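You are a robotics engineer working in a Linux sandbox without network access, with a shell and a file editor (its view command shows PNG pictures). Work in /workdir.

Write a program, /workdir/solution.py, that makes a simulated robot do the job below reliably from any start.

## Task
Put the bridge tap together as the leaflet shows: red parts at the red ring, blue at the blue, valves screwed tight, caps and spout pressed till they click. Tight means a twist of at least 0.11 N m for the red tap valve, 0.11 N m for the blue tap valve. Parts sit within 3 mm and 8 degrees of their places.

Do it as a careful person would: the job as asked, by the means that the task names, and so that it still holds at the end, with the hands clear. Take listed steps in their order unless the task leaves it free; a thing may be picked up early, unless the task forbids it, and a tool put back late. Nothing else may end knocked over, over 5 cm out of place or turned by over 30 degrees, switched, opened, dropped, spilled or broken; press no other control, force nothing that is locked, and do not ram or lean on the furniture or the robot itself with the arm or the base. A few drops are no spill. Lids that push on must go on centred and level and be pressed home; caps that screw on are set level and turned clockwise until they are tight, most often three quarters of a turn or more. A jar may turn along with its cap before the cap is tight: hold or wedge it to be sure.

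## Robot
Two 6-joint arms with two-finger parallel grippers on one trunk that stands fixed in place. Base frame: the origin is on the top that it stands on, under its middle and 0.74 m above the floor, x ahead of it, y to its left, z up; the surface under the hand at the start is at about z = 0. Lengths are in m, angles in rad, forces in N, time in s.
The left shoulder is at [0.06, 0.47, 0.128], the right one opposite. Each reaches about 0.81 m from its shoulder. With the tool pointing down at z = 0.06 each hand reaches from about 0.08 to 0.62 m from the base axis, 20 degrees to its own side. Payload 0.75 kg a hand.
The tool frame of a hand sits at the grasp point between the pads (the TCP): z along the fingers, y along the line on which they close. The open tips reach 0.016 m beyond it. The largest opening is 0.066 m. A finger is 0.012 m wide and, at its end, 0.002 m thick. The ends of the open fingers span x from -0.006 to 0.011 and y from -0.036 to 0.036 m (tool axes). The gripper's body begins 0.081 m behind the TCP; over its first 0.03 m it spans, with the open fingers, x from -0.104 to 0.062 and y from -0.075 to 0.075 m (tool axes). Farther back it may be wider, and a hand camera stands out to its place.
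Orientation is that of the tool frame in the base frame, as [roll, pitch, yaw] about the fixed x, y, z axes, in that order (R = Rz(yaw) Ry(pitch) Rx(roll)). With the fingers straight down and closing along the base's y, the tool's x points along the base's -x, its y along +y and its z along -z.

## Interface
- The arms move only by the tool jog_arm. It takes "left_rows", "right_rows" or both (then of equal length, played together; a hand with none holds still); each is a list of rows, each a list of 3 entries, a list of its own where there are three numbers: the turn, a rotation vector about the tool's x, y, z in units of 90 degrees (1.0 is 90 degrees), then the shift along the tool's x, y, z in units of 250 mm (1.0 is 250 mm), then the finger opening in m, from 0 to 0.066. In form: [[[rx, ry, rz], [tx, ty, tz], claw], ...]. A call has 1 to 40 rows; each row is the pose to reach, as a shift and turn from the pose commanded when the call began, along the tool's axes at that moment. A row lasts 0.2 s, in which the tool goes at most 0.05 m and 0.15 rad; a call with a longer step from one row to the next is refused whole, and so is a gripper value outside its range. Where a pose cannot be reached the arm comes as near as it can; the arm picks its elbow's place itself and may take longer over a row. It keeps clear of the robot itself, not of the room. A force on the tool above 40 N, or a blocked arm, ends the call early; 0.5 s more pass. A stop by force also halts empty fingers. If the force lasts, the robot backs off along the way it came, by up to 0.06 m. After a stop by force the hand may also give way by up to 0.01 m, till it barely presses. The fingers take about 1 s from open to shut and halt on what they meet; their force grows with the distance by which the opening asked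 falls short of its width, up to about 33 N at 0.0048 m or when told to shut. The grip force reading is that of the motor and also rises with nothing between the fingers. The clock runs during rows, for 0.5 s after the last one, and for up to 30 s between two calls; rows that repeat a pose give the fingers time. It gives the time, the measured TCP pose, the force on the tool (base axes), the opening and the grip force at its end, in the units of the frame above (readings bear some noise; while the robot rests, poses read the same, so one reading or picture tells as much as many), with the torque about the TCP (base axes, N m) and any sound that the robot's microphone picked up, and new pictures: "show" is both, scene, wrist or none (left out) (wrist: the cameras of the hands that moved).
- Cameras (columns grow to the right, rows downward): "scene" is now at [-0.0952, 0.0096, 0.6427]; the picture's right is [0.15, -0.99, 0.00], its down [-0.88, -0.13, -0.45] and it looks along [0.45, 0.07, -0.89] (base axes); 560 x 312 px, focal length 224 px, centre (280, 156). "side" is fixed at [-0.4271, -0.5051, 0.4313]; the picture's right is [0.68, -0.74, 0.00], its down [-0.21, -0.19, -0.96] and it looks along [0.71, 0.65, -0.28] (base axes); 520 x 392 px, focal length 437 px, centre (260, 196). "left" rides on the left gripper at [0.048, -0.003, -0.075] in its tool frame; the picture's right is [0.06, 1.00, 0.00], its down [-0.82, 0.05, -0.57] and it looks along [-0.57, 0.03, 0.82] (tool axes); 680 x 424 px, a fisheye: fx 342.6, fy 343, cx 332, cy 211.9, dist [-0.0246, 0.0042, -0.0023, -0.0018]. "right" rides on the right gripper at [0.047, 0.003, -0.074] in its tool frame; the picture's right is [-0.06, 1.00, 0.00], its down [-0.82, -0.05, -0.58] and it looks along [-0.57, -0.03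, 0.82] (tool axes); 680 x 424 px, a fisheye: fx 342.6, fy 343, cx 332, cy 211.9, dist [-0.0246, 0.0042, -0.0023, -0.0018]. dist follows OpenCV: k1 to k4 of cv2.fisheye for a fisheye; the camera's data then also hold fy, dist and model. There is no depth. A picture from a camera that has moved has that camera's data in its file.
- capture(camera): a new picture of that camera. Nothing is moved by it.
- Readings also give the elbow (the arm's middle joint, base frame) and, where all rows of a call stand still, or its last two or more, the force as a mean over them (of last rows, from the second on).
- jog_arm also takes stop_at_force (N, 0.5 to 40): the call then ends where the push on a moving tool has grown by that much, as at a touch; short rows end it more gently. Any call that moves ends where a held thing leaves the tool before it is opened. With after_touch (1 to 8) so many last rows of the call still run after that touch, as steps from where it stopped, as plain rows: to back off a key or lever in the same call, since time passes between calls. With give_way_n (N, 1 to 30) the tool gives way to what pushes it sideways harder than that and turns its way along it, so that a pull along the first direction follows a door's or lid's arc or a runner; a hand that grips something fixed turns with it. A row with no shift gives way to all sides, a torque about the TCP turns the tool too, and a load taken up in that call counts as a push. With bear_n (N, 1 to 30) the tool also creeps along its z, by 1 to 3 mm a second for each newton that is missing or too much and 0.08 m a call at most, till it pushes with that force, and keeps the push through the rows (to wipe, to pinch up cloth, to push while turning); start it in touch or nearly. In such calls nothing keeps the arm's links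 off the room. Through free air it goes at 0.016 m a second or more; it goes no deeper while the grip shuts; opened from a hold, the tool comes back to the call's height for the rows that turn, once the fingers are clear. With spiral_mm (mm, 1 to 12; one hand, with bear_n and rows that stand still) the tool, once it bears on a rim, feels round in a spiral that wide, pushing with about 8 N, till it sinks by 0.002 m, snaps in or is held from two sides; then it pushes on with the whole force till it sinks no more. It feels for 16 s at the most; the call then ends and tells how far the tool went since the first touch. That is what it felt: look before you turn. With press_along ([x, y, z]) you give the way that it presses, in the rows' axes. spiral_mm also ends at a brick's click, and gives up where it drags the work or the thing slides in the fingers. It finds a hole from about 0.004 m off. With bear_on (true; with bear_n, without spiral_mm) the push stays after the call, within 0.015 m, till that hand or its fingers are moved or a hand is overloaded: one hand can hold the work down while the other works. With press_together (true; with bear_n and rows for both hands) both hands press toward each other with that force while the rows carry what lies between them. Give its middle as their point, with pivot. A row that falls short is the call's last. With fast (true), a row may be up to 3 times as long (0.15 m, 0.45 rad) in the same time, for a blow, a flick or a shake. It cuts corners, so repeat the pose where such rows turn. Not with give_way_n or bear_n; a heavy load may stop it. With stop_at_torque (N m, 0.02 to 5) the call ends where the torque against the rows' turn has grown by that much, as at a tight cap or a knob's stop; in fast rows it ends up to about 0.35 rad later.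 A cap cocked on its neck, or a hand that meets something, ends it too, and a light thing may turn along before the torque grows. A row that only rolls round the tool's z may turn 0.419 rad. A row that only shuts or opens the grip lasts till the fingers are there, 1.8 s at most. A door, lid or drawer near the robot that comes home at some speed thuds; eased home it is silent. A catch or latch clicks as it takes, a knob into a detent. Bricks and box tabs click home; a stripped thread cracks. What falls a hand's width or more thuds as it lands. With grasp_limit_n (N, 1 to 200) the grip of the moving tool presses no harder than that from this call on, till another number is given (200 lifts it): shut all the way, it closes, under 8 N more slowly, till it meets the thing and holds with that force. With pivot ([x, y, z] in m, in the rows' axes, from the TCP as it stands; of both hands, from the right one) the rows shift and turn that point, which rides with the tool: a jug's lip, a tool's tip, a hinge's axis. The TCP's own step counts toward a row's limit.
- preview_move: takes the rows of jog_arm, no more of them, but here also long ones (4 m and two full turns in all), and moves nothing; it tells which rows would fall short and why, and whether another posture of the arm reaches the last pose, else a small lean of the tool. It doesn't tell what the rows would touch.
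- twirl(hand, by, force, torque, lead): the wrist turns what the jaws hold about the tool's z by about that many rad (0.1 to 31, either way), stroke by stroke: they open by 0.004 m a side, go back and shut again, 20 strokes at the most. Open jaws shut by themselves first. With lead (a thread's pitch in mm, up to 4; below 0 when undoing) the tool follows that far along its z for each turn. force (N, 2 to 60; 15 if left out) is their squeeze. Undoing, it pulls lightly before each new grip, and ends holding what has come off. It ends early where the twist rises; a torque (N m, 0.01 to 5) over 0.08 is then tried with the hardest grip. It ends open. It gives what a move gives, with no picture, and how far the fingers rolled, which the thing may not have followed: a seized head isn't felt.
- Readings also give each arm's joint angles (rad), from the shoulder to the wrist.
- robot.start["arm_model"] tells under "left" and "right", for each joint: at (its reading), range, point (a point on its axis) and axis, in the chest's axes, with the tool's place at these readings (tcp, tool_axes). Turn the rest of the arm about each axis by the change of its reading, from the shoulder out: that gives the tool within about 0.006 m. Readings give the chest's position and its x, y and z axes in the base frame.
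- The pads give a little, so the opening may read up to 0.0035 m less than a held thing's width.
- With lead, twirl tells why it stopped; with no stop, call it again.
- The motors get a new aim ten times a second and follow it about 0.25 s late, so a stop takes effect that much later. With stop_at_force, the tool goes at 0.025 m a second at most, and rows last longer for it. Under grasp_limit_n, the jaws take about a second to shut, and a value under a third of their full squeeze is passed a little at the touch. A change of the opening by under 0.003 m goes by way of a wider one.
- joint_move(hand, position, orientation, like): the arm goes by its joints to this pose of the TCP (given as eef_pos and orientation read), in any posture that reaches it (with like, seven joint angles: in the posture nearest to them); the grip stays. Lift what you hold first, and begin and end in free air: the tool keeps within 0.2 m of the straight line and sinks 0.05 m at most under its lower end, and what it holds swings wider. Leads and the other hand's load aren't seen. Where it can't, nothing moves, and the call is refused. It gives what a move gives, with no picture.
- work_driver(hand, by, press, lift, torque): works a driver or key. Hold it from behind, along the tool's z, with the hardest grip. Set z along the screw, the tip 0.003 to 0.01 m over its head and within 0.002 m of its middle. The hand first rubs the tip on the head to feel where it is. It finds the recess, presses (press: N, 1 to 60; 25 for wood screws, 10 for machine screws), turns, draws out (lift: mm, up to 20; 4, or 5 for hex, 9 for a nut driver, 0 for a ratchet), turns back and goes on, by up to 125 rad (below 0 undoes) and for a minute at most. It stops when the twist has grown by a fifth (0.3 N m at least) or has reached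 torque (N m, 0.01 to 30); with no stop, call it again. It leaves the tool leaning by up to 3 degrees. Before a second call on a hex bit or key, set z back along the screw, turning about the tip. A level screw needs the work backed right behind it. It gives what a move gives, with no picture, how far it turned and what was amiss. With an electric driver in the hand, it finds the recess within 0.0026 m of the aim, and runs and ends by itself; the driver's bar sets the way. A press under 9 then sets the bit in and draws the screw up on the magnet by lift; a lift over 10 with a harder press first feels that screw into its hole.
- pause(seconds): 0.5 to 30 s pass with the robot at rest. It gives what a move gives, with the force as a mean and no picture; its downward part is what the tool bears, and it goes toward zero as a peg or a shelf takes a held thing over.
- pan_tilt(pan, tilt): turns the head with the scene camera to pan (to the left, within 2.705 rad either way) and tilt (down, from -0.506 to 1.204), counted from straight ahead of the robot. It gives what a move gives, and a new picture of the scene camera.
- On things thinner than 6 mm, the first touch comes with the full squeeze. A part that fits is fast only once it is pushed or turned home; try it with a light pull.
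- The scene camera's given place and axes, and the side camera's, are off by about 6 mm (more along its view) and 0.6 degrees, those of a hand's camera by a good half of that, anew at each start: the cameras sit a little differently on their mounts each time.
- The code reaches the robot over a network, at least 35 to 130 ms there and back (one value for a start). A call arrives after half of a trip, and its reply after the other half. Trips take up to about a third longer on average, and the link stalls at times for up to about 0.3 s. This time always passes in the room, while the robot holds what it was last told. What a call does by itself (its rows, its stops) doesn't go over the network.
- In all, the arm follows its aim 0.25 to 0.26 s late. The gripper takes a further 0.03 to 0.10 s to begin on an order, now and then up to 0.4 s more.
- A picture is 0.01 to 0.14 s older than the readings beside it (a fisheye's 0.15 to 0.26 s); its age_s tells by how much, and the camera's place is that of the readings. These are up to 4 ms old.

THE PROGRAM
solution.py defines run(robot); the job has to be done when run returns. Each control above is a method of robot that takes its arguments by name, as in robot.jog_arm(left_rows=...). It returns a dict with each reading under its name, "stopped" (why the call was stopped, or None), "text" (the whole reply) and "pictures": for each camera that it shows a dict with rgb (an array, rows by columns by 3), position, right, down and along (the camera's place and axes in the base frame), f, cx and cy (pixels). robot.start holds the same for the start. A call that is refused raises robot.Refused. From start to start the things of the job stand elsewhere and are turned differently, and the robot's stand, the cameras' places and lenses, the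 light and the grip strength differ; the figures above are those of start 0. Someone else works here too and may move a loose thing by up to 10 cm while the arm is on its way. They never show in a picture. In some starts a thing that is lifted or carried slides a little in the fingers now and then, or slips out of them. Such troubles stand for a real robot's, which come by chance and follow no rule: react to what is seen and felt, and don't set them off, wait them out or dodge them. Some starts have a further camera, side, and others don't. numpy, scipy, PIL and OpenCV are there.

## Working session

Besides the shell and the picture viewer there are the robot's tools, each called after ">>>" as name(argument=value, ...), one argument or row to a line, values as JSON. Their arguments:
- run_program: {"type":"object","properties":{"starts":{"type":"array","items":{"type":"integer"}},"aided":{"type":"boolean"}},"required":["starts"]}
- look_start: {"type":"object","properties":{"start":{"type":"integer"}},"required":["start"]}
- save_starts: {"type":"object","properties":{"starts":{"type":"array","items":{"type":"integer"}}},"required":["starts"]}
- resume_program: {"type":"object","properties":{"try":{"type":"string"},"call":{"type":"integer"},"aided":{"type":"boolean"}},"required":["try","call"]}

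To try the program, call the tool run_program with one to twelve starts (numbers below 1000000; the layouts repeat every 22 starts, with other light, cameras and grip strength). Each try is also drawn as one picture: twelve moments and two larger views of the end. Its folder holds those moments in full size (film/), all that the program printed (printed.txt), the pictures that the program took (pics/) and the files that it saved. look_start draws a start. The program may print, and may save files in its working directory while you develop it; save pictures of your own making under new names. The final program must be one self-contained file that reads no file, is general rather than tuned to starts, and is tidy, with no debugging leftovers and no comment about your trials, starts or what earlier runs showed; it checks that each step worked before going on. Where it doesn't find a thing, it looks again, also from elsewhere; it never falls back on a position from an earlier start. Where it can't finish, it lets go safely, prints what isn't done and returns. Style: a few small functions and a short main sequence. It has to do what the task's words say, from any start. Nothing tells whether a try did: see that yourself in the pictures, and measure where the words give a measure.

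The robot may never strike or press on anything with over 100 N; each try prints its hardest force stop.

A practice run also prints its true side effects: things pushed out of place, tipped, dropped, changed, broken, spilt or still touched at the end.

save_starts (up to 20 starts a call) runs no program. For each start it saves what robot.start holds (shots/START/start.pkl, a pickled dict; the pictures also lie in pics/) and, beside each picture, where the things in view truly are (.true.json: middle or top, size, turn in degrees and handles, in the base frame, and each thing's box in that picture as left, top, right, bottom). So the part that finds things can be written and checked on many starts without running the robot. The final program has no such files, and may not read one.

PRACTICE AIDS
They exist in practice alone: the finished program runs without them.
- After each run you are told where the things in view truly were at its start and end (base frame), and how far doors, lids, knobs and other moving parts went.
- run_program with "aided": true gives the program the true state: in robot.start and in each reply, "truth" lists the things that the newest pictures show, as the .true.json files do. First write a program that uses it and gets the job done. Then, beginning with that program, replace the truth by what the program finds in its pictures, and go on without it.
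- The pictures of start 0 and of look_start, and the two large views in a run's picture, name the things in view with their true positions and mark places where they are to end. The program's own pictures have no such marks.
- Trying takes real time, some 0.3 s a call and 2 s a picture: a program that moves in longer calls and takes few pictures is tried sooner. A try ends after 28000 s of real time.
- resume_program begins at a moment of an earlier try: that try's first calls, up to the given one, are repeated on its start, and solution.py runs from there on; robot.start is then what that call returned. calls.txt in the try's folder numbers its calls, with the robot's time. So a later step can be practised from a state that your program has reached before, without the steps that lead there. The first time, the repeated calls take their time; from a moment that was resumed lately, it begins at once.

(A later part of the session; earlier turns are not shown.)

```bash
cd /workdir; cat src/40_* src/50_*
```

```text
# ---------------------------------------------------------------- the arms

UPPER_ARM, FOREARM, HAND, CRANK = 0.30585, 0.3, 0.1997, 0.19595
SHOULDERS = {"left": np.array([0.06, 0.47, 0.128]), "right": np.array([0.06, -0.47, 0.128])}
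LOWEST, HIGHEST = np.array([(-2.9, 2.9), (-1.7, 1.17), (0.55, 3.0), (-2.1, 2.1), (0.2, 2.1), (-2.95, 2.95)]).T
PARKED = np.array([0, -0.31, 1.65, 0, 1.8, 0])
OPEN = 0.066


def eased(rows):
    """Shares of a way that takes so many rows at full pace, with a slow start and end."""
    steps = np.r_[0.3, np.ones(int(rows)), 0.5, 0.2, 0.05]
    return np.cumsum(steps) / steps.sum()


class Arm:
    """One arm. Its poses and joints are true ones: the readings with the joints' offsets and the shoulder's shift added."""

    def __init__(self, robot, name, errors):
        self.robot, self.name, self.reply = robot, name, robot.start
        self.shoulder = SHOULDERS[name]
        self.offsets, self.shift, self.slack, self.trim = errors[:6], errors[6:], np.zeros(3), np.zeros(3)
        self.aim, self.sure, self.goal, self.claw = self.read_pose, False, self.joints, OPEN
        self.given_mount = self.mount = inverse(self.read_pose) @ camera_pose(robot.start["pictures"][name])
        self.load, self.shunned = None, []

    def forward(self, joints):
        waist, lift, bend, twist, pitch, roll = np.moveaxis(joints, -1, 0)
        return (frame(self.shoulder + self.shift) @ about("z", waist) @ about("y", lift + CRANK) @ frame(UPPER_ARM * UP)
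                @ about("y", bend - CRANK) @ frame(FOREARM * UP)
                @ about("z", twist) @ about("y", pitch) @ about("z", roll) @ frame(HAND * UP))

    def solve(self, pose):
        """The joints for a pose; where it is too far, those of the stretched arm."""
        wrist = origin(pose) - HAND * pose[..., :3, 2] - self.shoulder - self.shift
        bend = np.arccos(np.clip((length(wrist) ** 2 - UPPER_ARM ** 2 - FOREARM ** 2) / (2 * UPPER_ARM * FOREARM), -1, 1))
        lift = (np.arctan2(length(wrist[..., :2]), wrist[..., 2])
                - np.arctan2(FOREARM * np.sin(bend), UPPER_ARM + FOREARM * np.cos(bend)))
        hand = about("y", -lift - bend) @ about("z", -bearing(wrist)) @ pose
        return np.stack([bearing(wrist), lift - CRANK, bend + CRANK, bearing(hand[..., 2]), lean(hand),
                         np.arctan2(hand[..., 2, 1], -hand[..., 2, 0])], -1)

    def effort(self, poses):
        """How awkward poses are for this arm: endless beyond its joints' ranges, high where it is stretched or has failed."""
        joints = self.solve(poses)
        _, _, bend, twist, _, roll = np.moveaxis(joints, -1, 0)
        effort = (np.maximum(1.5 - bend, 0) / 0.4) ** 2 + 0.5 * twist ** 2 + 0.05 * roll ** 2
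        effort += sum(12 * np.exp(-length(difference(poses, pose) / np.repeat([0.03, 0.4], 3)) ** 2) for pose in self.shunned)
        play = np.minimum(joints - LOWEST, HIGHEST - joints).min(-1)
        return np.where(play > 0, effort + 8 * np.maximum(1 - play / 0.18, 0) ** 2, np.inf)

    def reading(self, what):
        return self.reply[f"{self.name}_{what}"]

    @property
    def read_pose(self):
        return frame(self.reading("eef_pos"), Rotation.from_euler("xyz", self.reading("orientation")).as_rotvec())

    @property
    def joints(self):
        return self.solve(frame(self.shift) @ self.read_pose) + self.offsets

    @property
    def pose(self):
        return self.forward(self.joints)

    @property
    def lag(self):
        return self.miss(self.forward(self.goal))

    def miss(self, goal):
        """How far the tool, or else the foot of its load, is off where a pose of the tool would have it."""
        return origin((self.pose - goal) @ (self.load.pose if self.load else np.eye(4)))

    @property
    def cloud(self):
        return hand_cloud(self.claw) if self.load is None else np.r_[hand_cloud(self.load.kind.width), self.load.cloud[::5]]

    @property
    def bulk(self):
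        """Points around the hand, its load and the forearm, as far as the other arm has to keep off."""
        waist, lift = self.joints[:2]
        elbow = self.shoulder + apply(about("z", waist) @ about("y", lift + CRANK), UPPER_ARM * UP)
        forearm = polyline([origin(backed(self.pose, HAND)), elbow], 0.02)
        shell = unit(lattice((-1, -1, -1), (1, 1, 1), 1))[:, None]
        return np.concatenate([*(apply(self.pose, self.cloud[::2]) + 0.025 * shell), *(forearm + 0.065 * shell)])

    def aim_for(self, joints):
        """What to ask for, so that weight and friction leave the arm there; slack is the way each big joint last turned."""
        out = UPPER_ARM * np.sin(joints[1] + CRANK) + FOREARM * np.sin(joints[1] + joints[2])
        sag = 1e-3 * (np.array([0, 43 * out, 8]) - self.slack * (1.2, 31 * out, 7))
        return frame(self.trim - self.shift) @ self.forward(joints - self.offsets - np.r_[sag, 0, 0, 0])

    def follow(self, path, **options):
        """Goes through joint values. Tells whether nothing stopped it."""
        aims = [self.aim]
        for joints in path:
            self.slack = np.clip(self.slack + (joints - self.goal)[:3] / 0.002, -1, 1)
            self.goal = joints
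            step = difference(self.aim_for(joints), aims[-1])
            count = int(max(length(step[:3]) / 0.047, length(step[3:]) / 0.145)) + 1
            aims.extend(nudged(aims[-1], np.outer(np.arange(1, count + 1) / count, step)))
        for first in range(0, len(aims) - 1, 40):
            rows = [[(step[3:] / (np.pi / 2)).tolist(), (step[:3] / 0.25).tolist(), float(self.claw)]
                    for step in difference(np.array(aims[first + 1:first + 41]), aims[first])]
            self.reply = self.robot.jog_arm(**{f"{self.name}_rows": rows}, **options)
            if self.reply["stopped"] or "out of reach" in self.reply["text"]:
                self.aim, self.sure, self.goal, self.trim = self.read_pose, False, self.joints, np.zeros(3)
                return False
        self.aim = aims[-1]
        return True

    def line(self, pose, pace=0.02):
        """Goes straight to a pose, at most pace a row."""
        start = self.forward(self.goal)
        step = difference(pose, start)
        shares = eased(max(length(step[:3]) / pace, length(step[3:]) / 0.1))
        arrived = self.follow(self.solve(nudged(start, np.outer(shares, step))))
        self.check_load()
        if not arrived:
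            raise Trouble(f"the {self.name} hand was held up")

    def paced(self, corners):
        """Joint values along straight legs between some, a row apart."""
        path = polyline(corners, 0.05)
        steps = difference(self.forward(path[1:]), self.forward(path[:-1]))
        rows = np.r_[0, np.cumsum(np.maximum(length(steps[:, :3]) / (0.025 if self.load else 0.04), length(steps[:, 3:]) / 0.13))]
        return np.transpose([np.interp(eased(rows[-1]) * rows[-1], rows, joint) for joint in path.T])

    def correct(self, share=0.7):
        """In free air: from the next move on, makes up for what the tool has come to rest beside its goal."""
        self.trim = self.trim - np.multiply(share, self.lag)

    def reset(self):
        """In free air: gives the robot an aim that is known, if it takes one there."""
        self.goal, self.slack, self.trim = self.joints, np.zeros(3), np.zeros(3)
        aim = self.aim_for(self.goal)
        with contextlib.suppress(self.robot.Refused):
            self.reply = self.robot.joint_move(hand=self.name, position=origin(aim).tolist(), like=list(self.reading("joint angles")),
                                               orientation=Rotation.from_matrix(aim[:3, :3]).as_euler("xyz").tolist())
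            self.aim, self.sure = aim, True

    def grip(self, opening):
        self.claw = opening
        self.follow([self.goal])
        return self.reading("grip_width")

    def check_load(self):
        if self.load and self.reading("grip_width") < 0.004:
            lost, self.load = self.load, None
            raise Trouble(f"the {lost.kind.name} has left the fingers")

    def look(self):
        """A new view of the hand's camera, without the fingers."""
        picture = self.robot.capture(camera=self.name)["pictures"][self.name]
        readings = self.solve(frame(self.shift) @ camera_pose(picture) @ inverse(self.given_mount))
        tool = self.forward(readings + self.offsets)
        view = View(picture, tool @ self.mount)
        view.readings, view.tool = readings, tool
        for side in (1, -1):
            corners = view.pixels(apply(tool, (FINGER_COVER + (0, self.reading("grip_width") / 2, 0)) * (1, side, 1)))
            view.hide(cv2.fillPoly(np.zeros(view.free.shape, np.uint8), [corners.astype(np.int32)], 1))
        return view

    def look_at_load(self, spread):
        """Measures how the load sits in the fingers. Gives the view, without the load."""
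        view, shape = self.look(), self.load.kind.shape
        fit = best_fit([view], shape, view.tool @ self.load.pose, spread, view.tool @ frame(0.01 * UP), shape.size / 2)
        if fit.quality < SEEN:
            raise Trouble(f"the {self.load.kind.name} does not sit right in the fingers")
        self.load.pose = inverse(view.tool) @ fit.pose
        view.hide(view.painted(shape, fit.pose))
        return view

    def find_mount(self):
        """Measures where the camera sits on the hand by the outline of the open fingers."""
        view = View(self.robot.capture(camera=self.name)["pictures"][self.name], self.given_mount)
        fit = Fit([view], Fingers(self.reading("grip_width")), np.eye(4), (3, 3, 4, 0.3, 0.3, 0.3))
        self.mount = inverse(fit.pose) @ self.given_mount


# ---------------------------------------------------------------- the bench

ARM_BASE = MM * apply(about("z", circle(120)), polyline([(117, 0, 0), (117, 0, 82), (65, 0, 82), (65, 0, 145)], 8)).reshape(-1, 3)
MAST = MM * np.r_[lattice((-30, -30, 0), (30, 30, 650), 12), lattice((-45, -45, 0), (45, 45, 60), 12)]
ROBOT = np.concatenate([MAST] + [ARM_BASE + shoulder * (1, 1, 0) for shoulder in SHOULDERS.values()])


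def on_table(x, y, yaw):
    return frame([x, y, 0], yaw * UP)


def cramp(obstacles, poses, cloud, floor):
    """For each pose, a cost that grows as a hand comes near to the obstacles or the floor, and leaps where it would touch."""
    points = apply(poses, cloud)
    gaps = np.minimum(obstacles.query(points, distance_upper_bound=0.035)[0], points[..., 2] - floor + 0.007)
    room = (gaps - 0.003 - 0.06 * length(cloud[:, ::2] - (0.003, 0.016))).min(-1)
    return 4 * np.maximum(1 - room / 0.009, 0) ** 2 + 20 * (room < 0)


class Bench:
    """The robot and what is known of the table. A Kalman filter holds the arms' errors and the body's place."""

    def __init__(self, robot):
        self.robot = robot
        self.state = np.zeros(21)
        self.doubt = np.diag(np.r_[[0.015, 0.02, 0.02, 0.05, 0.05, 0.05, 0.004, 0.002, 0.005] * 2, 0, 0, 0] ** 2)
        self.arms = [Arm(robot, "left", self.state[:9]), Arm(robot, "right", self.state[9:18])]
        self.tap, self.mounted, self.parts, self.fixtures = BODY, {}, [], {}
        self.walls, self.body_seen = np.zeros((0, 3)), False

    @property
    def body(self):
        return on_table(*self.state[18:])

    def guess_body(self, pose):
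        self.state[18:] = *origin(pose)[:2], bearing(pose[:, 0])
        self.doubt[18:], self.doubt[:, 18:] = 0, 0
        self.doubt[18:, 18:] = np.diag([0.01, 0.01, 0.04]) ** 2

    def learn(self, arm, fit):
        """Takes in a sighting of the body."""
        view, first = fit.views[0], 9 * self.arms.index(arm)
        seen = inverse(view.tool) @ fit.pose

        def mismatch(state):
            tool = frame(state[first + 6:first + 9] - arm.shift) @ arm.forward(view.readings + state[first:first + 6])
            return difference(tool @ seen, on_table(*state[18:]))

        noise = fit.doubt + np.diag(np.repeat([0.7 * MM, 0.25 * DEG], 3) ** 2)
        state = self.state
        for _ in range(3):
            effect = np.transpose([mismatch(state + step) - mismatch(state) for step in 1e-5 * np.eye(21)]) / 1e-5
            gain = self.doubt @ effect.T @ np.linalg.inv(effect @ self.doubt @ effect.T + noise)
            state = self.state - gain @ (mismatch(state) + effect @ (self.state - state))
        self.state[:] = state
        self.doubt -= gain @ effect @ self.doubt

    def mount(self, step, part=None):
        """Makes a part that is on the body a piece of the tap; the one that was so for this step counts as loose again."""
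        if earlier := self.mounted.pop(step, None):
            self.parts.append(dataclasses.replace(earlier, pose=self.body @ earlier.pose))
        if part:
            self.parts.remove(part)
            self.mounted[step] = dataclasses.replace(part, pose=inverse(self.body) @ part.pose)
        tubes = [tube.moved(piece.pose) for piece in self.mounted.values() for tube in piece.kind.shape.tubes]
        self.tap = Shape(BODY.tubes + tubes, BODY.boxes)

    def other(self, arm):
        return self.arms[arm is self.arms[0]]

    def nearest_arm(self, place):
        return min(self.arms, key=lambda arm: length(place - arm.shoulder))

    def obstacles(self, above=0.016, arms=()):
        clouds = [apply(pose, shape.cloud) for shape, pose in {**self.fixtures, self.tap: self.body}.items()]
        points = np.concatenate(clouds + [part.cloud for part in self.parts] + [self.walls, ROBOT] + [arm.bulk for arm in arms])
        return KDTree(points[points[:, 2] > above])

    def costs(self, arm, kind, poses, floor=0.0):
        """How hard it is for an arm to take or leave a part with its tool at these poses."""
        distinct, index = np.unique(poses.round(6).reshape(-1, 4, 4) + 0, axis=0, return_inverse=True)
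        stations = [distinct, raised(distinct, kind.lift), backed(distinct, 0.05)]
        costs = np.mean([arm.effort(station) for station in stations], 0)
        hand, obstacles = hand_cloud(kind.opening), self.obstacles(max(floor + 0.004, 0.016))
        costs[apply(distinct, hand[::7])[..., 2].min(-1) < floor - 0.005] = np.inf
        able = np.isfinite(costs)
        costs[able] += np.max([cramp(obstacles, station[able], hand, floor) for station in stations], 0)
        return costs[index].reshape(poses.shape[:-2])

    def route(self, arm, joints):
        """The shortest of some ways over the things that keeps well clear of them."""
        def exits(end):
            back = arm.solve(backed(arm.forward(end), 0.06))
            return [[end]] + [[end, start, start - np.eye(6)[1] * rise] for start in (end, back) for rise in (0.07, 0.15, 0.3, 0.6)]

        paths = sorted((arm.paced(out + back[::-1]) for out in exits(arm.goal) for back in exits(joints)), key=len)
        obstacles, cloud, costs = self.obstacles(arms=[self.other(arm)]), arm.cloud, []
        for path in paths:
            poses = arm.forward(polyline(path, 0.03))
            near_end = np.min([length(difference(poses, end) * np.repeat([1, 0.1], 3)) for end in poses[[0, -1]]], 0)
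            sunk = raised(poses, -np.minimum(near_end / 4, 0.012))
            costs.append((cramp(obstacles, sunk, cloud, 0.01) * np.minimum(near_end / 0.02, 1)).max() + 0.05 * len(path))
            if min(costs) <= 0.05 * len(path):
                break
        return paths[np.argmin(costs)]

    def go(self, arm, joints):
        for _ in range(3):
            if not arm.sure:
                arm.reset()
            arm.trim = np.zeros(3)
            arrived = arm.follow(self.route(arm, joints))
            arm.check_load()
            if arrived and arm.sure:
                return
        arm.shunned.append(arm.forward(joints))
        raise Trouble(f"the {arm.name} hand does not get where it should")

    def park(self, but=None):
        for arm in self.arms:
            if arm is not but and not arm.load and not np.allclose(arm.goal, PARKED):
                self.go(arm, PARKED)

    def travel(self, arm, pose):
        self.park(but=arm)
        self.go(arm, arm.solve(pose))

    def look_at(self, arm, place, earlier=(), distance=0.12, slant=0.5):
        """A view of a place by an empty hand, from another side than the earlier views."""
        self.park(but=arm)
        poses = products(pointing(place, circle(20), np.arange(-1, 5) / 4), backed(frame([0.02, 0, 0]), distance + np.arange(4) * 0.035))
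        rays, obstacles = origin(poses @ arm.mount) - place, self.obstacles(arms=[self.other(arm)])
        costs = arm.effort(poses) + 2 * cramp(obstacles, raised(poses, -0.01), hand_cloud(OPEN), 0.09)
        costs += length(rays) / 0.03 + ((np.arccos(unit(rays)[:, 2]) - slant) / 0.25) ** 2
        costs += 8 * (obstacles.query(place + np.multiply.outer(np.linspace(0.3, 1, 20), rays))[0].min(0) < 0.018)
        for view in earlier:
            costs += 25 * np.maximum(1 - length(unit(rays) - unit(origin(view.pose) - place)) / 0.85, 0) ** 2
        if not np.isfinite(costs.min()):
            raise Trouble("a place is out of the hands' sight")
        arm.claw = OPEN
        self.travel(arm, poses[costs.argmin()])
        return arm.look()

    def look_twice(self, arm, place, *stance):
        first = self.look_at(arm, place, (), *stance)
        return [first, self.look_at(arm, place, [first], *stance)]
```

```bash
cd /workdir; cat src/60_*; cat dev/rec2.py dev/res.py dev/x22.py dev/x24.py tools/build.sh
```

```text
# ---------------------------------------------------------------- looking the bench over

def get_ready(bench):
    """Lifts the hands out of the scene camera's view and measures their cameras' mounts."""
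    for arm in bench.arms:
        arm.reset()
        arm.follow(arm.paced([arm.goal, arm.goal - 0.15 * np.eye(6)[1], PARKED]))
        arm.find_mount()


def ring_vote(fit):
    """By how many pixels the rings' colours agree with the fitted body's sides."""
    view, vote = fit.views[0], 0
    for (colour, post), other in zip(POSTS.items(), reversed(POSTS)):
        ring = (view.painted(RING, fit.pose @ post) > 0) & (view.free > 0)
        vote += view.tints[colour][ring].sum() - view.tints[other][ring].sum()
    return vote


def measure_body(bench, guess):
    """Both hands look at the body from several sides: that tells its place, its sides and the arms' errors."""
    bench.guess_body(guess)
    vote = 0
    for arm in bench.arms:
        views, sightings = [], 0
        while sightings < 4:
            if len(views) == 8:
                raise Trouble("the tap's body is not found")
            views.append(bench.look_at(arm, apply(bench.body, 0.07 * UP), views[-3:], 0.11 if sightings else 0.16))
            spread = (6, 6, 6, 1.5, 1.5, 2) if sightings else (10, 10, 10, 3, 3, 3)
            fit = Fit(views[-1:], bench.tap, bench.body, spread, backed(arm.pose, HAND))
            if fit.quality > 0.33:
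                bench.learn(arm, fit)
                sightings, vote = sightings + 1, vote + ring_vote(fit)
    if abs(vote) < 100:
        raise Trouble("the rings' colours can't be told")
    bench.state[-1] += np.pi * (vote < 0)
    bench.body_seen = True


def measure_fixture(bench, shape, guess):
    middle = apply(guess, shape.tubes[0].grid.mean((0, 1)))
    return Fit(bench.look_twice(bench.nearest_arm(middle), middle, 0.2), shape, guess, (10, 10, 5, 0.7, 0.7, 2))


def measure_stand(bench, spout):
    """Measures the spout's stand, and whether the spout is on it."""
    stand = measure_fixture(bench, SPOUT_ON_STAND, spout.pose)
    fit = Fit(stand.views, SPOUT, stand.pose, (1, 1, 1, 0.5, 0.5, 2))
    if fit.quality > 0.27:
        spout.pose, bench.fixtures[STAND] = fit.pose, stand.pose
    else:
        bench.parts.remove(spout)


def spots_left(bench, view):
    """Hides what is known in a view and gives the spots that remain."""
    for shape, pose in [(bench.tap, bench.body)] + [(part.kind.shape, part.pose) for part in bench.parts]:
        view.hide(view.painted(shape, pose), 7)
    return spots_in(view)


def examine(bench, place):
    """Looks at a place from several sides and notes the part that lies there. Gives other spots that show beside it."""
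    views, spots, pair = [], [], []
    while not pair and len(views) < 2 + any(length(spot.place - place) < 0.04 for spot in spots):
        views.append(bench.look_at(bench.nearest_arm(place), place, views))
        views[-1].hide(views[-1].painted(BOARD, bench.fixtures[BOARD]), 5)
        new = spots_left(bench, views[-1])
        pair, spots = same_spot(spots, new, place), spots + new
    if not pair or length((pair[0].place - place)[:2]) > 0.04:
        return pair[:1]
    part = recognise(pair)
    if part and all(length(part.middle - other.middle) > 0.015 for other in bench.parts):
        bench.parts.append(part)
    return [spot for spot in spots_left(bench, views[-1]) if part and length(spot.place - place) < 0.08]


def inspect(bench, spots):
    """Examines each spot within reach that no known part accounts for."""
    tried, spots = [], sorted(spots, key=lambda spot: spot.place[1])
    while spots and len(tried) < 40:
        spot = spots.pop(0)
        place = spot.place
        in_reach = place[0] > -0.12 and abs(place[1] - 0.03) < 0.63 and length(place - bench.nearest_arm(place).shoulder) < 0.72
        if in_reach and not any(map(spot.shows, bench.parts)) and all(length(place - other) > 0.015 for other in tried):
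            tried.append(place)
            spots = examine(bench, place) + spots


def survey(bench):
    """Finds what is new or has moved: roughly by the scene camera, then closely by the hands' cameras."""
    bench.park()
    picture = bench.robot.pan_tilt(pan=0, tilt=1.0)["pictures"]["scene"]
    view = View(picture, camera_pose(picture))
    feet = view.places(view.grid[::3, ::3][bulky(view)[::3, ::3]], 0)
    bench.walls = (feet[abs(feet[:, 0] - 0.55) < 0.15, None] + lattice((0, 0, 0), (0, 0, 0.27), 0.012)).reshape(-1, 3)
    body = find_fixture(view, bench.tap, 0, bench.body if bench.body_seen else None)
    board = find_fixture(view, BOARD, 0, bench.fixtures.get(BOARD))
    stand = find_fixture(view, SPOUT_ON_STAND, 0.014, bench.fixtures.get(STAND))
    bench.fixtures = {BOARD: board, STAND: stand, **bench.fixtures}
    spout = Part(SPOUTS, "grey", bench.fixtures[STAND] if stand is None else stand)
    if all(part.kind is not SPOUTS for part in [*bench.parts, *bench.mounted]):
        bench.parts.append(spout)
    if body is not None:
        measure_body(bench, body)
    if spout in bench.parts:
        measure_stand(bench, spout)
    if board is not None:
        bench.fixtures[BOARD] = measure_fixture(bench, BOARD, board).pose
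    inspect(bench, spots_left(bench, view))


def look_around(bench):
    """Searches with the hands' cameras where the scene camera may not see."""
    spots = []
    for place in [origin(bench.body), *lattice((0.15, -0.25, 0), (0.45, 0.4, 0), 0.3)]:
        for view in bench.look_twice(bench.nearest_arm(place), place, 0.22):
            spots += [spot for spot in spots_left(bench, view) if length(spot.place - place) < 0.25]
    inspect(bench, spots)


def is_in(pose, seat, kind):
    """Whether a part at that pose has found the way to its seat."""
    miss = origin(pose - seat)
    return length(miss[:2]) < 0.007 and miss[2] < 0.7 * kind.entry and lean(pose) < 10 * DEG


def find(bench, kind, colour, place):
    """The parts that may go to a place: the one that is on it, else the loose ones. If none is known, they are searched for."""
    for search in (None, survey, look_around):
        if search:
            search(bench)
        if parts := [part for part in bench.parts if part.kind is kind and part.colour in (colour, "grey")]:
            return [part for part in parts if length(origin(part.pose - bench.body @ place)[:2]) < 0.015] or parts
    raise Trouble(f"no loose {kind.name} is in sight")


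# ======================= dev harness
import pickle, builtins, time, traceback, sys
np.set_printoptions(precision=1, suppress=True, linewidth=200)
NPIC={}; LOG=[]; FITS=[]; OUT=open('out.txt','w'); KEEP={}; VIEWS={}; CUR={}
def note(*a): builtins.print(*a,file=OUT,flush=True)
def print(*a):
    builtins.print('#%d'%len(LOG),*a); note('PRINT',*a)
def pstr(p): return '%s lean %.1f@%.0f yaw %.1f'%(origin(p)*1e3,lean(p)/DEG,bearing(p[:,2])/DEG,bearing(p[:,0])/DEG)
def dstr(d): return '%s %s'%(d[:3]*1e3,np.degrees(d[3:]))
SKIP=('stops so far','time_s','left_','right_','chest','head pan','left joints','right joints')
class Rec:
    def __init__(s, robot):
        s.r=robot; s.start=robot.start; s.Refused=robot.Refused
        LOG.append(('start',{},robot.start))
    def __getattr__(s,name):
        f=getattr(s.r,name)
        def g(**k):
            if len(LOG)>MAXCALLS: raise RuntimeError('too many calls')
            out=f(**k)
            for c,p in out.get('pictures',{}).items(): NPIC[c]=NPIC.get(c,0)+1; p['id']='%s%d'%(c[0].upper(),NPIC[c]); p['call']=len(LOG)
            LOG.append((name,k,{**out,'pictures':{c:{a:b for a,b in p.items() if a!='rgb'} for c,p in out.get('pictures',{}).items()}}))
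            h=k.get('hand') or ('left' if 'left_rows' in k else 'right' if 'right_rows' in k else None)
            extra=[l for l in out['text'].split('\n') if not l.startswith(SKIP)] if h else ''
            opts={a:b for a,b in k.items() if not a.endswith('rows') and a not in('position','orientation','like','hand')}
            if h:
                A=CUR['bench'].arms[h=='right']; A.reply=out
                note('  #%d t%.0f'%(len(LOG)-1,out['time_s']),name[:5]*(name!='jog_arm'),h[0],len(k.get(h+'_rows',())),opts or '',origin(A.pose)*1e3,'lag',A.lag*1e3,'F',np.array(out[h+'_force']),'Tz',out[h+'_ft_torque'][2],'w%.1f'%(out[h+'_grip_width']*1e3),extra or '')
            else: note('  #%d'%(len(LOG)-1),name,*[p['id'] for p in out.get('pictures',{}).values()],'heard' in out['text'] and out['text'][out['text'].index('heard'):][:30] or '')
            return out
        return g
_vinit=View.__init__
def vinit(self,picture,pose):
    _vinit(self,picture,pose); VIEWS[picture.get('id')]=({a:b for a,b in picture.items() if a!='rgb'},pose)
View.__init__=vinit
SHAPES={globals()[n]:n for n in 'BODY BOARD VALVE SHROUD HEAD CAP SPOUT SPOUT_ON_STAND'.split()}
TN=dict(VALVE='tap valve',SHROUD='shroud',HEAD='head',CAP='index',SPOUT='spout',BODY='body')
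def truth_near(name,p,call):
    T=[t for t in LOG[call][2].get('truth') or [] if TN.get(name,'?') in t['name']]
    if not T: return ''
    t=min(T,key=lambda t:length(p-t['centre'])); return 'TRUE d%s yaw %s tilt %s z %s'%((p-t['centre'])*1e3,t['yaw'],t['tilt'],t['foot_top_z'][0])
def true_body(call):
    for _,_,o in LOG[call::-1]:
        for t in o.get('truth') or []:
            if 'body' in t['name']: return on_table(*t['centre'][:2],t['yaw']*DEG)
    return np.eye(4)
_finit=Fit.__init__
def finit(self,views,shape,*a,**k):
    _finit(self,views,shape,*a,**k); fr=sys._getframe(1)
    while fr.f_code.co_name.startswith(('<','best_fit')): fr=fr.f_back
    who=fr.f_code.co_name; name=SHAPES.get(shape,'tap'); ids=[v.lens['id'] for v in views]
    FITS.append(dict(ids=ids,label=who+' '+name,q=self.quality,pix=[self.contour(v)[0].astype(np.float32) for v in views],pose=self.pose,cams=[v.pose for v in views],guess=self.guess,pivot=self.pivot,spread=self.spread))
    if who not in('recognise','find_fixture'):
        note('   fit',who,name,*ids,'q%.2f'%self.quality,pstr(self.pose),'chg',dstr(self.change[:6]*self.spread),truth_near(name,apply((true_body(views[-1].lens['call']) if who in('watch','measure') else np.eye(4))@self.pose,shape.middle),views[-1].lens['call']) if name in TN else '')
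Fit.__init__=finit
_likeness=likeness
def likeness(fit,spots):
    e=_likeness(fit,spots); FITS[-1]['e']=e; return e
_recognise=recognise
def recognise(spots):
    height=spots[0].height; views=[s.view for s in spots]; n=len(FITS); p=_recognise(spots); F=sorted([f for f in FITS[n:] if 'e' in f],key=lambda f:-f['e']); last=FITS[-1]; del FITS[n:]; FITS.append(last if 'e' not in last else F[0])
    KEEP.setdefault('rec',[]).append(dict(ids=[v.lens['id'] for v in views],free=[np.packbits(v.free>0) for v in views],spots=[(s.colour,s.pixels.astype(np.int16)) for s in spots],height=height))
    note('   RECOG',*[v.lens['id'] for v in views],spots[0].colour,'h%.0f'%(height*1e3),p and (p.kind.name+' '+pstr(p.pose)+' q%.2f '%FITS[-1]['q']+truth_near(SHAPES[p.kind.shape],p.middle,views[-1].lens['call'])),*['|%s %d q%.2f e%d'%(f['label'][10:],lean(f['pose'])/DEG,f['q'],f['e']) for f in F[:4]])
    return p
def traced(name,show):
    f=globals()[name]
    def g(*a,**k):
        note('==',name,show(*a) if show else ''); return f(*a,**k)
    globals()[name]=g
for n in 'survey look_around examine set_down thread_on sight sight_spout screw_tight measure watch adjust recover'.split(): traced(n,None)
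def pk(p): return (p.kind.name,p.colour,p.pose,p.fast)
def snap(b): return dict(state=b.state.copy(),doubt=b.doubt.copy(),mounted=[(c,pk(p)) for (k,c),p in b.mounted.items()],parts=[pk(p) for p in b.parts],board=b.fixtures.get(BOARD),stand=b.fixtures.get(STAND),walls=b.walls[b.walls[:,2]==0],mount=[a.mount for a in b.arms])
traced('install',lambda b,k,c,p:KEEP.setdefault('check',{}).update({len(LOG)-1:snap(b)}) or '%s %s @%d'%(c,k.name,len(LOG)-1))
traced('take_hold',lambda b,a,p,g:'%s %s %s grasp z%.0f az%.0f tilt%.0f'%(a.name,p.kind.name,pstr(p.pose),g[2,3]*1e3,bearing(g[:,1])/DEG-90,p.kind.tilts[np.abs(p.kind.grasps-g).sum((1,2)).argmin()]/DEG))
_plan=plan
def plan(*a):
    t=time.process_time(); w=_plan(*a); note('   PLAN cost %.1f'%w[0],w[2].name,w[4] is not None and pstr(w[4]),'cpu %.0f'%(time.process_time()-t)); return w
_binit=Bench.__init__
def binit(self,robot): _binit(self,robot); CUR['bench']=self
Bench.__init__=binit
import warnings
warnings.showwarning=lambda m,*a,**k:note('WARN',m,[f.name for f in traceback.extract_stack()][-9:])
MAXCALLS=1300
main=run
def run(robot):
    r=Rec(robot); t=time.process_time()
    try: main(r)
    except Exception: note(traceback.format_exc()); builtins.print(traceback.format_exc()[-300:])
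    finally:
        note('cpu',time.process_time()-t); B=CUR['bench']; KEEP['state']=B.state; KEEP['mount']=[a.mount for a in B.arms]
        pickle.dump(dict(log=LOG,fits=FITS,views=VIEWS,keep=KEEP),open('log.pkl','wb'))


def restore(robot,run,call):
    import glob
    L=pickle.load(open(glob.glob('/workdir/runs/'+run)[0]+'/log.pkl','rb')); now=robot.start; robot.start=L['log'][0][2]
    b=Bench(robot); robot.start=now; K={k.name:k for k in KINDS}; un=lambda p:Part(K[p[0]],*p[1:])
    if 'check' in L['keep']: S=L['keep']['check'][call]
    else:
        F={f['label']:f['pose'] for f in L['fits'][::-1]}
        S=dict(state=L['keep']['state'],doubt=b.doubt/10+1e-6*np.eye(21),mount=L['keep']['mount'],board=F['measure_fixture BOARD'],stand=F['measure_fixture SPOUT_ON_STAND'],walls=lattice((.53,-.25,0),(.53,.25,0),.012),
               parts=[('spout','grey',F['measure_stand SPOUT'],False)],mounted=[(c,(k.name,c,raised(p@k.seats[0],-.006*(k is VALVES)),True)) for k,c,p in STEPS[:8]])
    b.state[:]=S['state']; b.doubt=S['doubt']; b.body_seen=True; b.fixtures={BOARD:S['board'],STAND:S['stand']}; b.parts=list(map(un,S['parts']))
    b.walls=(S['walls'][:,None]+lattice((0,0,0),(0,0,.27),.012)).reshape(-1,3); b.mounted={(K[p[0]],c):un(p) for c,p in S['mounted']}; b.mount(None)
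    for a,m in zip(b.arms,S['mount']):
        a.mount=m; a.reply=now; a.goal=a.joints; a.aim=a.read_pose
        if length(a.goal-PARKED)<.1: a.goal=PARKED
    return b
def main(robot):
    def gap(F):
        log=pickle.load(open('/workdir/runs/'+F[0]+'/log.pkl','rb'))['log']; o=[o for _,_,o in log[:F[1]+1] if 'left_eef_pos' in o][-1]
        return sum(length(np.subtract(o[k],robot.start[k])) for k in('left_eef_pos','right_eef_pos'))
    bench=restore(robot,*min(FROM,key=gap))
    for step in STEPS[len(bench.mounted):]: install(bench,*step)
    bench.park()
MAXCALLS=900
FROM=[('023_start64',412),('023_start44',392),('023_start45',383),('023_start47',380)]; MAXCALLS=150
#!/bin/bash
cd /workdir; cat src/*.py "$@" > solution.py; python3 -m py_compile solution.py
```

```bash
cd /workdir; cat src/70_*
```

```text
# ---------------------------------------------------------------- taking and moving parts

def rests(bench, shape, turns):
    """Poses in which a shape, turned in one of some ways, can be left on a free level spot."""
    turns = frame(-apply(turns, [shape.middle])[:, 0]) @ turns
    turns = raised(turns, -apply(turns, shape.cloud)[..., 2].min(1))
    poses = products(frame(lattice((0.1, -0.35, 0.005), (0.45, 0.5, 0.005), 0.035)), turns)
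    gaps = bench.obstacles(-1).query(apply(poses, shape.cloud[::11]), distance_upper_bound=0.03)[0].min(1)
    return poses[np.argsort(np.random.default_rng(0).random(len(poses)) * MM - np.minimum(gaps, 0.03))[:150]]


def lying(kind):
    """The ways to leave a part: upright, or on its side, from where it may drop onto its foot."""
    return products(about("z", circle(12)), about("y", DEG * np.array([-90, 90] if kind is SPOUTS else [0, 80, 90])))


def grasp_costs(bench, part, poses, floor=0.0):
    """For each arm, each of some poses of a part and each grasp, how hard it is to take or leave the part so."""
    kind = part.kind
    own = [cramp(KDTree(kind.shape.cloud), backed(kind.grasps, way), hand_cloud(kind.opening), -1) for way in (0, 0.025, 0.05)]
    bench.parts.remove(part)
    costs = [bench.costs(arm, kind, poses[:, None] @ kind.grasps, floor) for arm in bench.arms]
    bench.parts.append(part)
    return costs + np.max(own, 0)


def seat_costs(bench, kind):
    """The spout may go in pointing elsewhere, at the cost of turning it afterwards, which needs room."""
    if kind is not SPOUTS:
        return np.zeros(len(kind.seats))
    angles = bearing(kind.seats[:, :, 0])
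    sweep = apply(bench.body @ SOCKET @ about("z", np.outer(angles, np.linspace(0.1, 1, 10))), SPOUT.tubes[-1].grid[-2])
    return (angles != 0) * (6 + abs(angles) + 30 * (bench.obstacles().query(sweep)[0].min((1, 2)) < 0.008))


def plan(bench, part, place):
    """The cost, arm and grasp of the best way to bring a part to a place; and a pose to leave it in first, or None."""
    kind = part.kind
    take = grasp_costs(bench, part, part.pose[None], part.cloud[:, 2].min())
    put = (grasp_costs(bench, part, bench.body @ place @ kind.seats) + seat_costs(bench, kind)[:, None]).min(1, keepdims=True)
    put += (kind.tilts / (0.35 if kind is HEADS else 0.6)) ** 2
    total, stops, detour = take + put, [None], 25 if kind is SPOUTS else 10
    if total.min() > detour + 6:
        stops += list(rests(bench, kind.shape, lying(kind)))
        between = grasp_costs(bench, part, np.array(stops[1:]), 0.005)
        onward = (between + put).min((0, 2), keepdims=True).clip(0, 30) + 3 * lean(np.array(stops[1:]))[:, None]
        total = np.concatenate([total, detour + take + between + onward / 2], 1)
    arm, stop, grasp = np.unravel_index(total.argmin(), total.shape)
    return total.min(), part, bench.arms[arm], kind.grasps[grasp], stops[stop]


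def take_hold(bench, arm, part, grasp):
    """Takes a last look at a part and grips it. Gives the tool's goal."""
    kind = part.kind
    arm.claw = kind.opening
    bench.travel(arm, backed(part.pose @ grasp, 0.05))
    fit = Fit([arm.look()], kind.shape, part.pose, (3, 3, 2, 0.5, 0.5, 2))
    bench.parts.remove(part)
    grip = fit.pose @ grasp
    arm.shunned.append(grip)
    if fit.quality < 0.28:
        raise Trouble(f"the {kind.name} is no longer where it was")
    arm.line(backed(grip, 0.025))
    arm.correct()
    arm.line(grip, 0.012)
    if length(arm.lag) > 0.0025:
        arm.correct()
        arm.line(grip)
    if abs(arm.grip(0) - kind.width) > 0.0045:
        raise Trouble(f"the fingers did not close well on the {kind.name}")
    arm.shunned.pop()
    arm.load = Part(kind, part.colour, inverse(arm.pose) @ fit.pose)
    arm.load.pose[1, 3] -= apply(arm.load.pose, origin(grasp))[1]
    return grip


def pick(bench, arm, part, grasp):
    arm.line(raised(take_hold(bench, arm, part, grasp), part.kind.lift), 0.007)
    if part.kind is not SPOUTS:
        arm.look_at_load((2, 0.7, 1.5, 1, 2.5, 2))


def let_go(arm):
    """Opens the fingers a little and draws the hand back. Gives the part that was held, where it was left."""
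    part, arm.load = arm.load and dataclasses.replace(arm.load, pose=arm.pose @ arm.load.pose), None
    arm.grip(min(arm.reading("grip_width") + 0.016, OPEN))
    arm.goal, arm.trim = arm.joints, np.zeros(3)
    with contextlib.suppress(Trouble):
        arm.line(backed(arm.pose, 0.05), 0.012)
    return part


def lower(arm, goal, end, force, step=0.003):
    """Goes down in steps to a height over a goal, or till the load bears with some force or clicks. Gives the height reached."""
    for height in np.r_[np.arange(origin(arm.forward(arm.goal) - goal)[2] - step, end + MM, -step), end]:
        arm.line(raised(goal, height), 0.003)
        arm.load.fast = any(sound in arm.reply["text"] for sound in ("snap", "click"))
        if arm.load.fast or arm.lag[2] > 0.002 and arm.reading("force")[2] > force:
            break
    return origin(arm.pose - goal)[2]


def set_down(bench, arm, rest):
    """Leaves the load on the bench and notes how it has come to lie."""
    goal = rest @ inverse(arm.load.pose)
    bench.travel(arm, raised(goal, 0.03))
    arm.line(raised(goal, 0.011), 0.006)
    lower(arm, goal, -0.015, 7)
    inspect(bench, examine(bench, let_go(arm).middle))


# ---------------------------------------------------------------- putting parts on

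def see_body(bench, view, spot):
    """The body's pose as a view has it, most exactly about a spot on it."""
    whole = Fit([view], bench.tap, bench.body, (2.5, 2.5, 1.5, 0.5, 0.5, 1), bench.body @ spot)
    if whole.quality < 0.22:
        bench.body_seen = False
        raise Trouble("the tap's body is no longer where it was")
    near = Shape([tube for tube in bench.tap.tubes if length(origin(tube.poses[-1]) - origin(spot)) < 0.036])
    return Fit([view], near, whole.pose, (1, 1, 0.7, 0.3, 0.3, 0.3), whole.pose @ spot).pose


def views_of_tap(bench, arm, spot, *stance):
    """Two views of a spot on the body, with the cameras' poses in the body's frame."""
    views = bench.look_twice(arm, origin(bench.body @ spot), *stance)
    for view in views:
        seen = Fit([view], bench.tap, bench.body, (3, 3, 2, 0.7, 0.7, 1), bench.body @ spot)
        if seen.quality > 0.33:
            bench.learn(arm, seen)
        view.pose, view.play = inverse(seen.pose) @ view.pose, 0.25
    return views


def sight(bench, arm, seat):
    """Brings the load near its seat, so that the hand's camera sees both. Gives the tool's pose that would seat it."""
    kind, goal = arm.load.kind, bench.body @ seat @ inverse(arm.load.pose)
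    top = raised(seat, kind.lift - 0.016)
    shifts = np.outer(np.arange(-0.04, 0.12, 0.008), unit(np.cross(UP, goal[:3, 1])))
    poses = products(frame(shifts), raised(goal, kind.lift + np.array([0, 0.02, 0.04])))
    costs = arm.effort(poses) + cramp(bench.obstacles(), poses, arm.cloud, 0) + length(origin(poses - goal)) / 0.04
    bench.travel(arm, poses[np.argmin(costs + abs(origin(inverse(poses) @ bench.body @ top)[:, 0] - 0.034) / 0.008)])
    goal = see_body(bench, arm.look_at_load((1, 0.5, 1, 0.7, 1.5, 1)), top) @ seat @ inverse(arm.load.pose)
    if arm.miss(goal)[2] < kind.lift - 0.01:
        arm.line(raised(arm.pose, kind.lift - arm.miss(goal)[2]))
    arm.line(raised(goal, max(arm.miss(goal)[2], kind.lift) - 0.002))
    return goal


def watch(bench, arm):
    """The other hand's camera measures where the held spout is. Gives its pose in the body's frame."""
    views = views_of_tap(bench, bench.other(arm), raised(SOCKET, 0.015), 0.15, 1.0)
    tool = inverse(bench.body) @ arm.pose
    fit = best_fit(views, SPOUT, tool @ arm.load.pose, (4, 3, 4, 2, 3, 2), tool)
    if fit.quality < SEEN:
        raise Trouble("the spout does not sit right in the fingers")
    arm.load.pose = inverse(tool) @ fit.pose
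    return fit.pose


def sight_spout(bench, arm, seat):
    """The spout hides its socket from the hand that holds it, so it is brought down under the other hand's eye."""
    goal = bench.body @ seat @ inverse(arm.load.pose)
    if length(origin(arm.pose - goal)) > SPOUTS.lift:
        bench.travel(arm, raised(goal, SPOUTS.lift))
    for _ in range(4):
        miss = difference(watch(bench, arm), raised(seat, SPOUTS.entry + 0.012))
        goal = bench.body @ seat @ inverse(arm.load.pose)
        if length(miss[:3]) < 0.008 and length(miss[3:]) < 3 * DEG:
            break
        arm.line(raised(goal, max(miss[2], 0) + SPOUTS.entry + 0.015), 0.008)
        arm.line(raised(goal, SPOUTS.entry + 0.012), 0.008)
    return goal


def best_seat(bench, arm, place):
    kind = arm.load.kind
    goals = bench.body @ place @ kind.seats @ inverse(arm.load.pose)
    costs = bench.costs(arm, kind, goals) + seat_costs(bench, kind) + 0.3 * length(difference(goals, arm.pose))
    if costs.min() > 30:
        raise Trouble(f"the {kind.name} can't be put on as it is held")
    return place @ kind.seats[costs.argmin()]


def press(arm, goal):
    return lower(arm, goal, *((-0.025, 22) if arm.load.kind.clicks else (-0.006, 10)), 0.004)


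def thread_on(bench, arm, seat):
    """Lowers the load onto its seat. Where it meets a rim it is lifted and tried where the way in is then most likely."""
    kind = arm.load.kind
    loosely = kind is SPOUTS and abs(bearing(seat[:, 0])) > DEG
    offsets = np.random.default_rng(0).normal(size=(600, 3)) * (0.002, 0.002, 0)
    covered, chances = np.exp(-(length(offsets - offsets[:, None]) / 0.0016) ** 4), np.ones(len(offsets))
    for attempt in range(18):
        seated = (sight_spout if kind is SPOUTS else sight)(bench, arm, seat)
        goal = frame(offsets[np.argmax(covered @ chances)] * (attempt > 0)) @ seated
        for gap in (0.011, 0.007):
            arm.line(raised(goal, kind.entry + gap), 0.006)
            arm.correct(0.6)
        height = lower(arm, goal, kind.entry - 0.015, 8)
        chances = chances ** 0.85 * (1 - 0.7 * np.exp(-(length(offsets - arm.miss(seated) * (1, 1, 0)) / 0.0016) ** 4))
        if height < kind.entry - 0.005 and not arm.load.fast:
            if kind is not SPOUTS or is_in(watch(bench, arm), seat, kind):
                bench.park()
                height = lower(arm, goal, 0.006, 7) if loosely else press(arm, goal)
                if kind is SPOUTS or height < 0.008 and not kind.clicks:
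                    return
        if arm.load.fast:
            return
        arm.line(raised(goal, kind.entry + 0.014), 0.008)
    raise Trouble(f"the {kind.name} does not go on")


def bring(bench, kind, colour, place):
    """Puts a part on its place on the body, by way of new grips where one won't do."""
    for _ in range(5):
        cost, part, arm, grasp, rest = min((plan(bench, part, place) for part in find(bench, kind, colour, place)), key=lambda way: way[0])
        if cost > 70:
            bench.parts.remove(part)
            raise Trouble(f"no hand can take the {kind.name} as it lies")
        pick(bench, arm, part, grasp)
        if rest is None:
            thread_on(bench, arm, best_seat(bench, arm, place))
            bench.parts.append(let_go(arm))
            return bench.parts[-1]
        set_down(bench, arm, rest)
    raise Trouble(f"the {kind.name} can't be got into a good grip")


# ---------------------------------------------------------------- making parts fast

STROKE, TIGHT = 2 * np.pi / 3, 0.11


def reach_hexagon(bench, hexagon):
    """Brings open fingers down around a valve, so that they have room for a stroke. Gives the arm."""
    starts = pointing(origin(bench.body @ hexagon), circle(24))
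    strokes = starts[:, None] @ about("z", np.linspace(0, STROKE + 0.3, 9))
    costs = np.array([bench.costs(arm, VALVES, strokes).max(1) for arm in bench.arms])
    if not np.isfinite(costs.min()):
        raise Trouble("no hand reaches the valve from above")
    arm, start = bench.arms[costs.min(1).argmin()], starts[costs.min(0).argmin()]
    arm.claw = VALVES.opening
    bench.travel(arm, raised(start, 0.05))
    start[:3, 3] = origin(see_body(bench, arm.look(), hexagon) @ hexagon)
    arm.line(raised(start, 0.02))
    arm.correct()
    arm.line(start, 0.01)
    return arm


def turn(arm, angle, pace, torque):
    """Turns the hand clockwise. Tells whether it met that torque on the way."""
    arm.follow(arm.goal + np.outer(np.linspace(0, angle, int(angle / pace) + 1)[1:], np.eye(6)[5]), stop_at_torque=torque)
    return "torque" in (arm.reply["stopped"] or "")


def centre_of_turn(poses):
    """Where the middle lines of the pads cross at two poses. Turning about any other point would drag the tap along."""
    return np.linalg.solve(poses[:, :2, 1], dot(poses[:, :2, 1], poses[:, :2, 3]))


def screw_tight(bench, valve, place):
    """Turns a valve by its hexagon, a third of a turn at a time, till it twice takes well over the twist that is asked."""
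    for height in (0.027, 0.023, 0.022):
        arm = reach_hexagon(bench, raised(place, height))
        start = arm.forward(arm.goal)
        for _ in range(13):
            if abs(arm.grip(0) - VALVES.width) > 0.0025:
                break
            before = arm.pose
            valve.fast = turn(arm, STROKE, 0.13, 1.4 * TIGHT) and turn(arm, 0.3, 0.03, 1.8 * TIGHT)
            if not arm.sure:
                break
            start[:2, 3] = centre_of_turn(np.array([before, arm.pose]))
            arm.grip(VALVES.opening)
            arm.follow(arm.paced([arm.goal, arm.solve(start)]))
        let_go(arm)
        if valve.fast:
            return


def adjust(bench, part, seat):
    """Grips a part that is on its place, turns it toward its seat as far as one grip allows, and there presses it home."""
    kind, shares = part.kind, np.linspace(0, 1, 9)
    angle = difference(bench.body @ seat, part.pose)[5]
    costs = np.maximum.accumulate(grasp_costs(bench, part, part.pose @ about("z", shares * angle)), 1)
    costs += ((shares < 1) * (28 - 20 * shares))[:, None] + (kind.tilts / 0.6) ** 2
    index, stop, grasp = np.unravel_index(costs.argmin(), costs.shape)
    if costs.min() > 50:
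        raise Trouble(f"no hand can take the {kind.name} where it sits")
    arm = bench.arms[index]
    grip = take_hold(bench, arm, part, kind.grasps[grasp])
    turns = np.outer(eased(abs(angle) / 0.06) * shares[stop] * angle, np.eye(6)[5])
    way = nudged(grip, turns, frame(apply(grip @ inverse(kind.grasps[grasp]), origin(kind.grasps[grasp]) * UP)))
    if arm.follow(arm.solve(way)) and shares[stop] == 1:
        press(arm, raised(way[-1], origin(bench.body @ seat - part.pose)[2]))
        arm.load.fast = True
    bench.parts.append(let_go(arm))
    return bench.parts[-1]


def measure(bench, part, seats):
    """Looks from two sides at a part on the tap. Gives the nearest of some seats and how far the part is off it."""
    arm, shape = min(bench.arms, key=lambda arm: length(origin(arm.pose) - part.middle)), part.kind.shape
    guess = seats[0] @ about("z", bearing((inverse(bench.body @ seats[0]) @ part.pose)[:, 0]))
    stance = (raised(SOCKET, 0.015), 0.15, 0.9) if shape is SPOUT else (guess @ frame(shape.middle), 0.09 + shape.size / 2)
    fit = best_fit(views_of_tap(bench, arm, *stance), shape, guess, (0.7, 0.7, 2.5, 1.5, 1.5, 5))
    if fit.quality < SEEN or origin(fit.pose - guess)[2] < -0.006:
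        bench.parts.remove(part)
        raise Trouble(f"the {part.kind.name} is not seen on the tap")
    part.pose, misses = bench.body @ fit.pose, difference(fit.pose, seats)
    return seats[length(misses).argmin()], misses[length(misses).argmin()]


def install(bench, kind, colour, place):
    """Brings a part to its place, makes it fast, and checks that it sits right."""
    seats = raised(place, -0.006 * (kind is VALVES)) @ kind.seats[:1 if kind is SPOUTS else None]
    bench.mount((kind, colour))
    part = find(bench, kind, colour, place)[0]
    for _ in range(6):
        if not is_in(part.pose, bench.body @ seats[0], kind):
            part = bring(bench, kind, colour, place)
        if kind is VALVES:
            screw_tight(bench, part, place)
        seat, miss = measure(bench, part, seats)
        aligned = kind not in (HEADS, SPOUTS) or abs(miss[5]) < 4.5 * DEG
        if aligned and miss[2] < 0.004 and (part.fast or kind in (SHROUDS, HEADS)):
            part.pose = bench.body @ seat @ about("z", miss[5])
            return bench.mount((kind, colour), part)
        if kind is not VALVES and is_in(part.pose, bench.body @ seat, kind):
            part = adjust(bench, part, seat if not aligned else seat @ about("z", miss[5]))
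    bench.parts.remove(part)
    raise Trouble(f"the {kind.name} does not sit right on the tap")


# ---------------------------------------------------------------- the job

def recover(bench):
    """Puts down what is held and frees the hands."""
    for arm in bench.arms:
        if load := arm.load:
            as_held = pointing((0, 0, 0), circle(6), (0, 0.4)) @ load.pose
            poses = rests(bench, load.kind.shape, np.r_[lying(load.kind), as_held])
            costs = bench.costs(arm, load.kind, poses @ inverse(load.pose), 0.005)
            unsteady = 1 - (abs(poses[:, 2, 0]) if load.kind is SPOUTS else poses[:, 2, 2])
            set_down(bench, arm, poses[np.argmin(costs + 10 * np.sqrt(abs(unsteady)))])
        elif arm.claw < OPEN and not np.allclose(arm.goal, PARKED):
            let_go(arm)


def persist(bench, step, *details):
    """Does a step; after trouble it frees the hands, looks the bench over and tries again. Tells whether it worked."""
    for attempt in range(8):
        try:
            if attempt:
                recover(bench)
                survey(bench)
            step(bench, *details)
            return True
        except (Trouble, bench.robot.Refused) as trouble:
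            print(f"Trouble: {trouble}.")
    return False


STEPS = [(kind, colour, post) for kind in KINDS[:4] for colour, post in POSTS.items()] + [(SPOUTS, "middle", SOCKET)]
STEPS += [step for step in STEPS if step[0] is HEADS]  # a touch can turn a head, so both are checked again


def run(robot):
    bench = Bench(robot)
    get_ready(bench)
    left = list(itertools.dropwhile(lambda step: persist(bench, install, *step), STEPS))
    persist(bench, recover)
    persist(bench, Bench.park)
    print("Not done: " + ", ".join({f"{colour} {kind.name}": 0 for kind, colour, _ in left}) if left else "The tap is together.")
```

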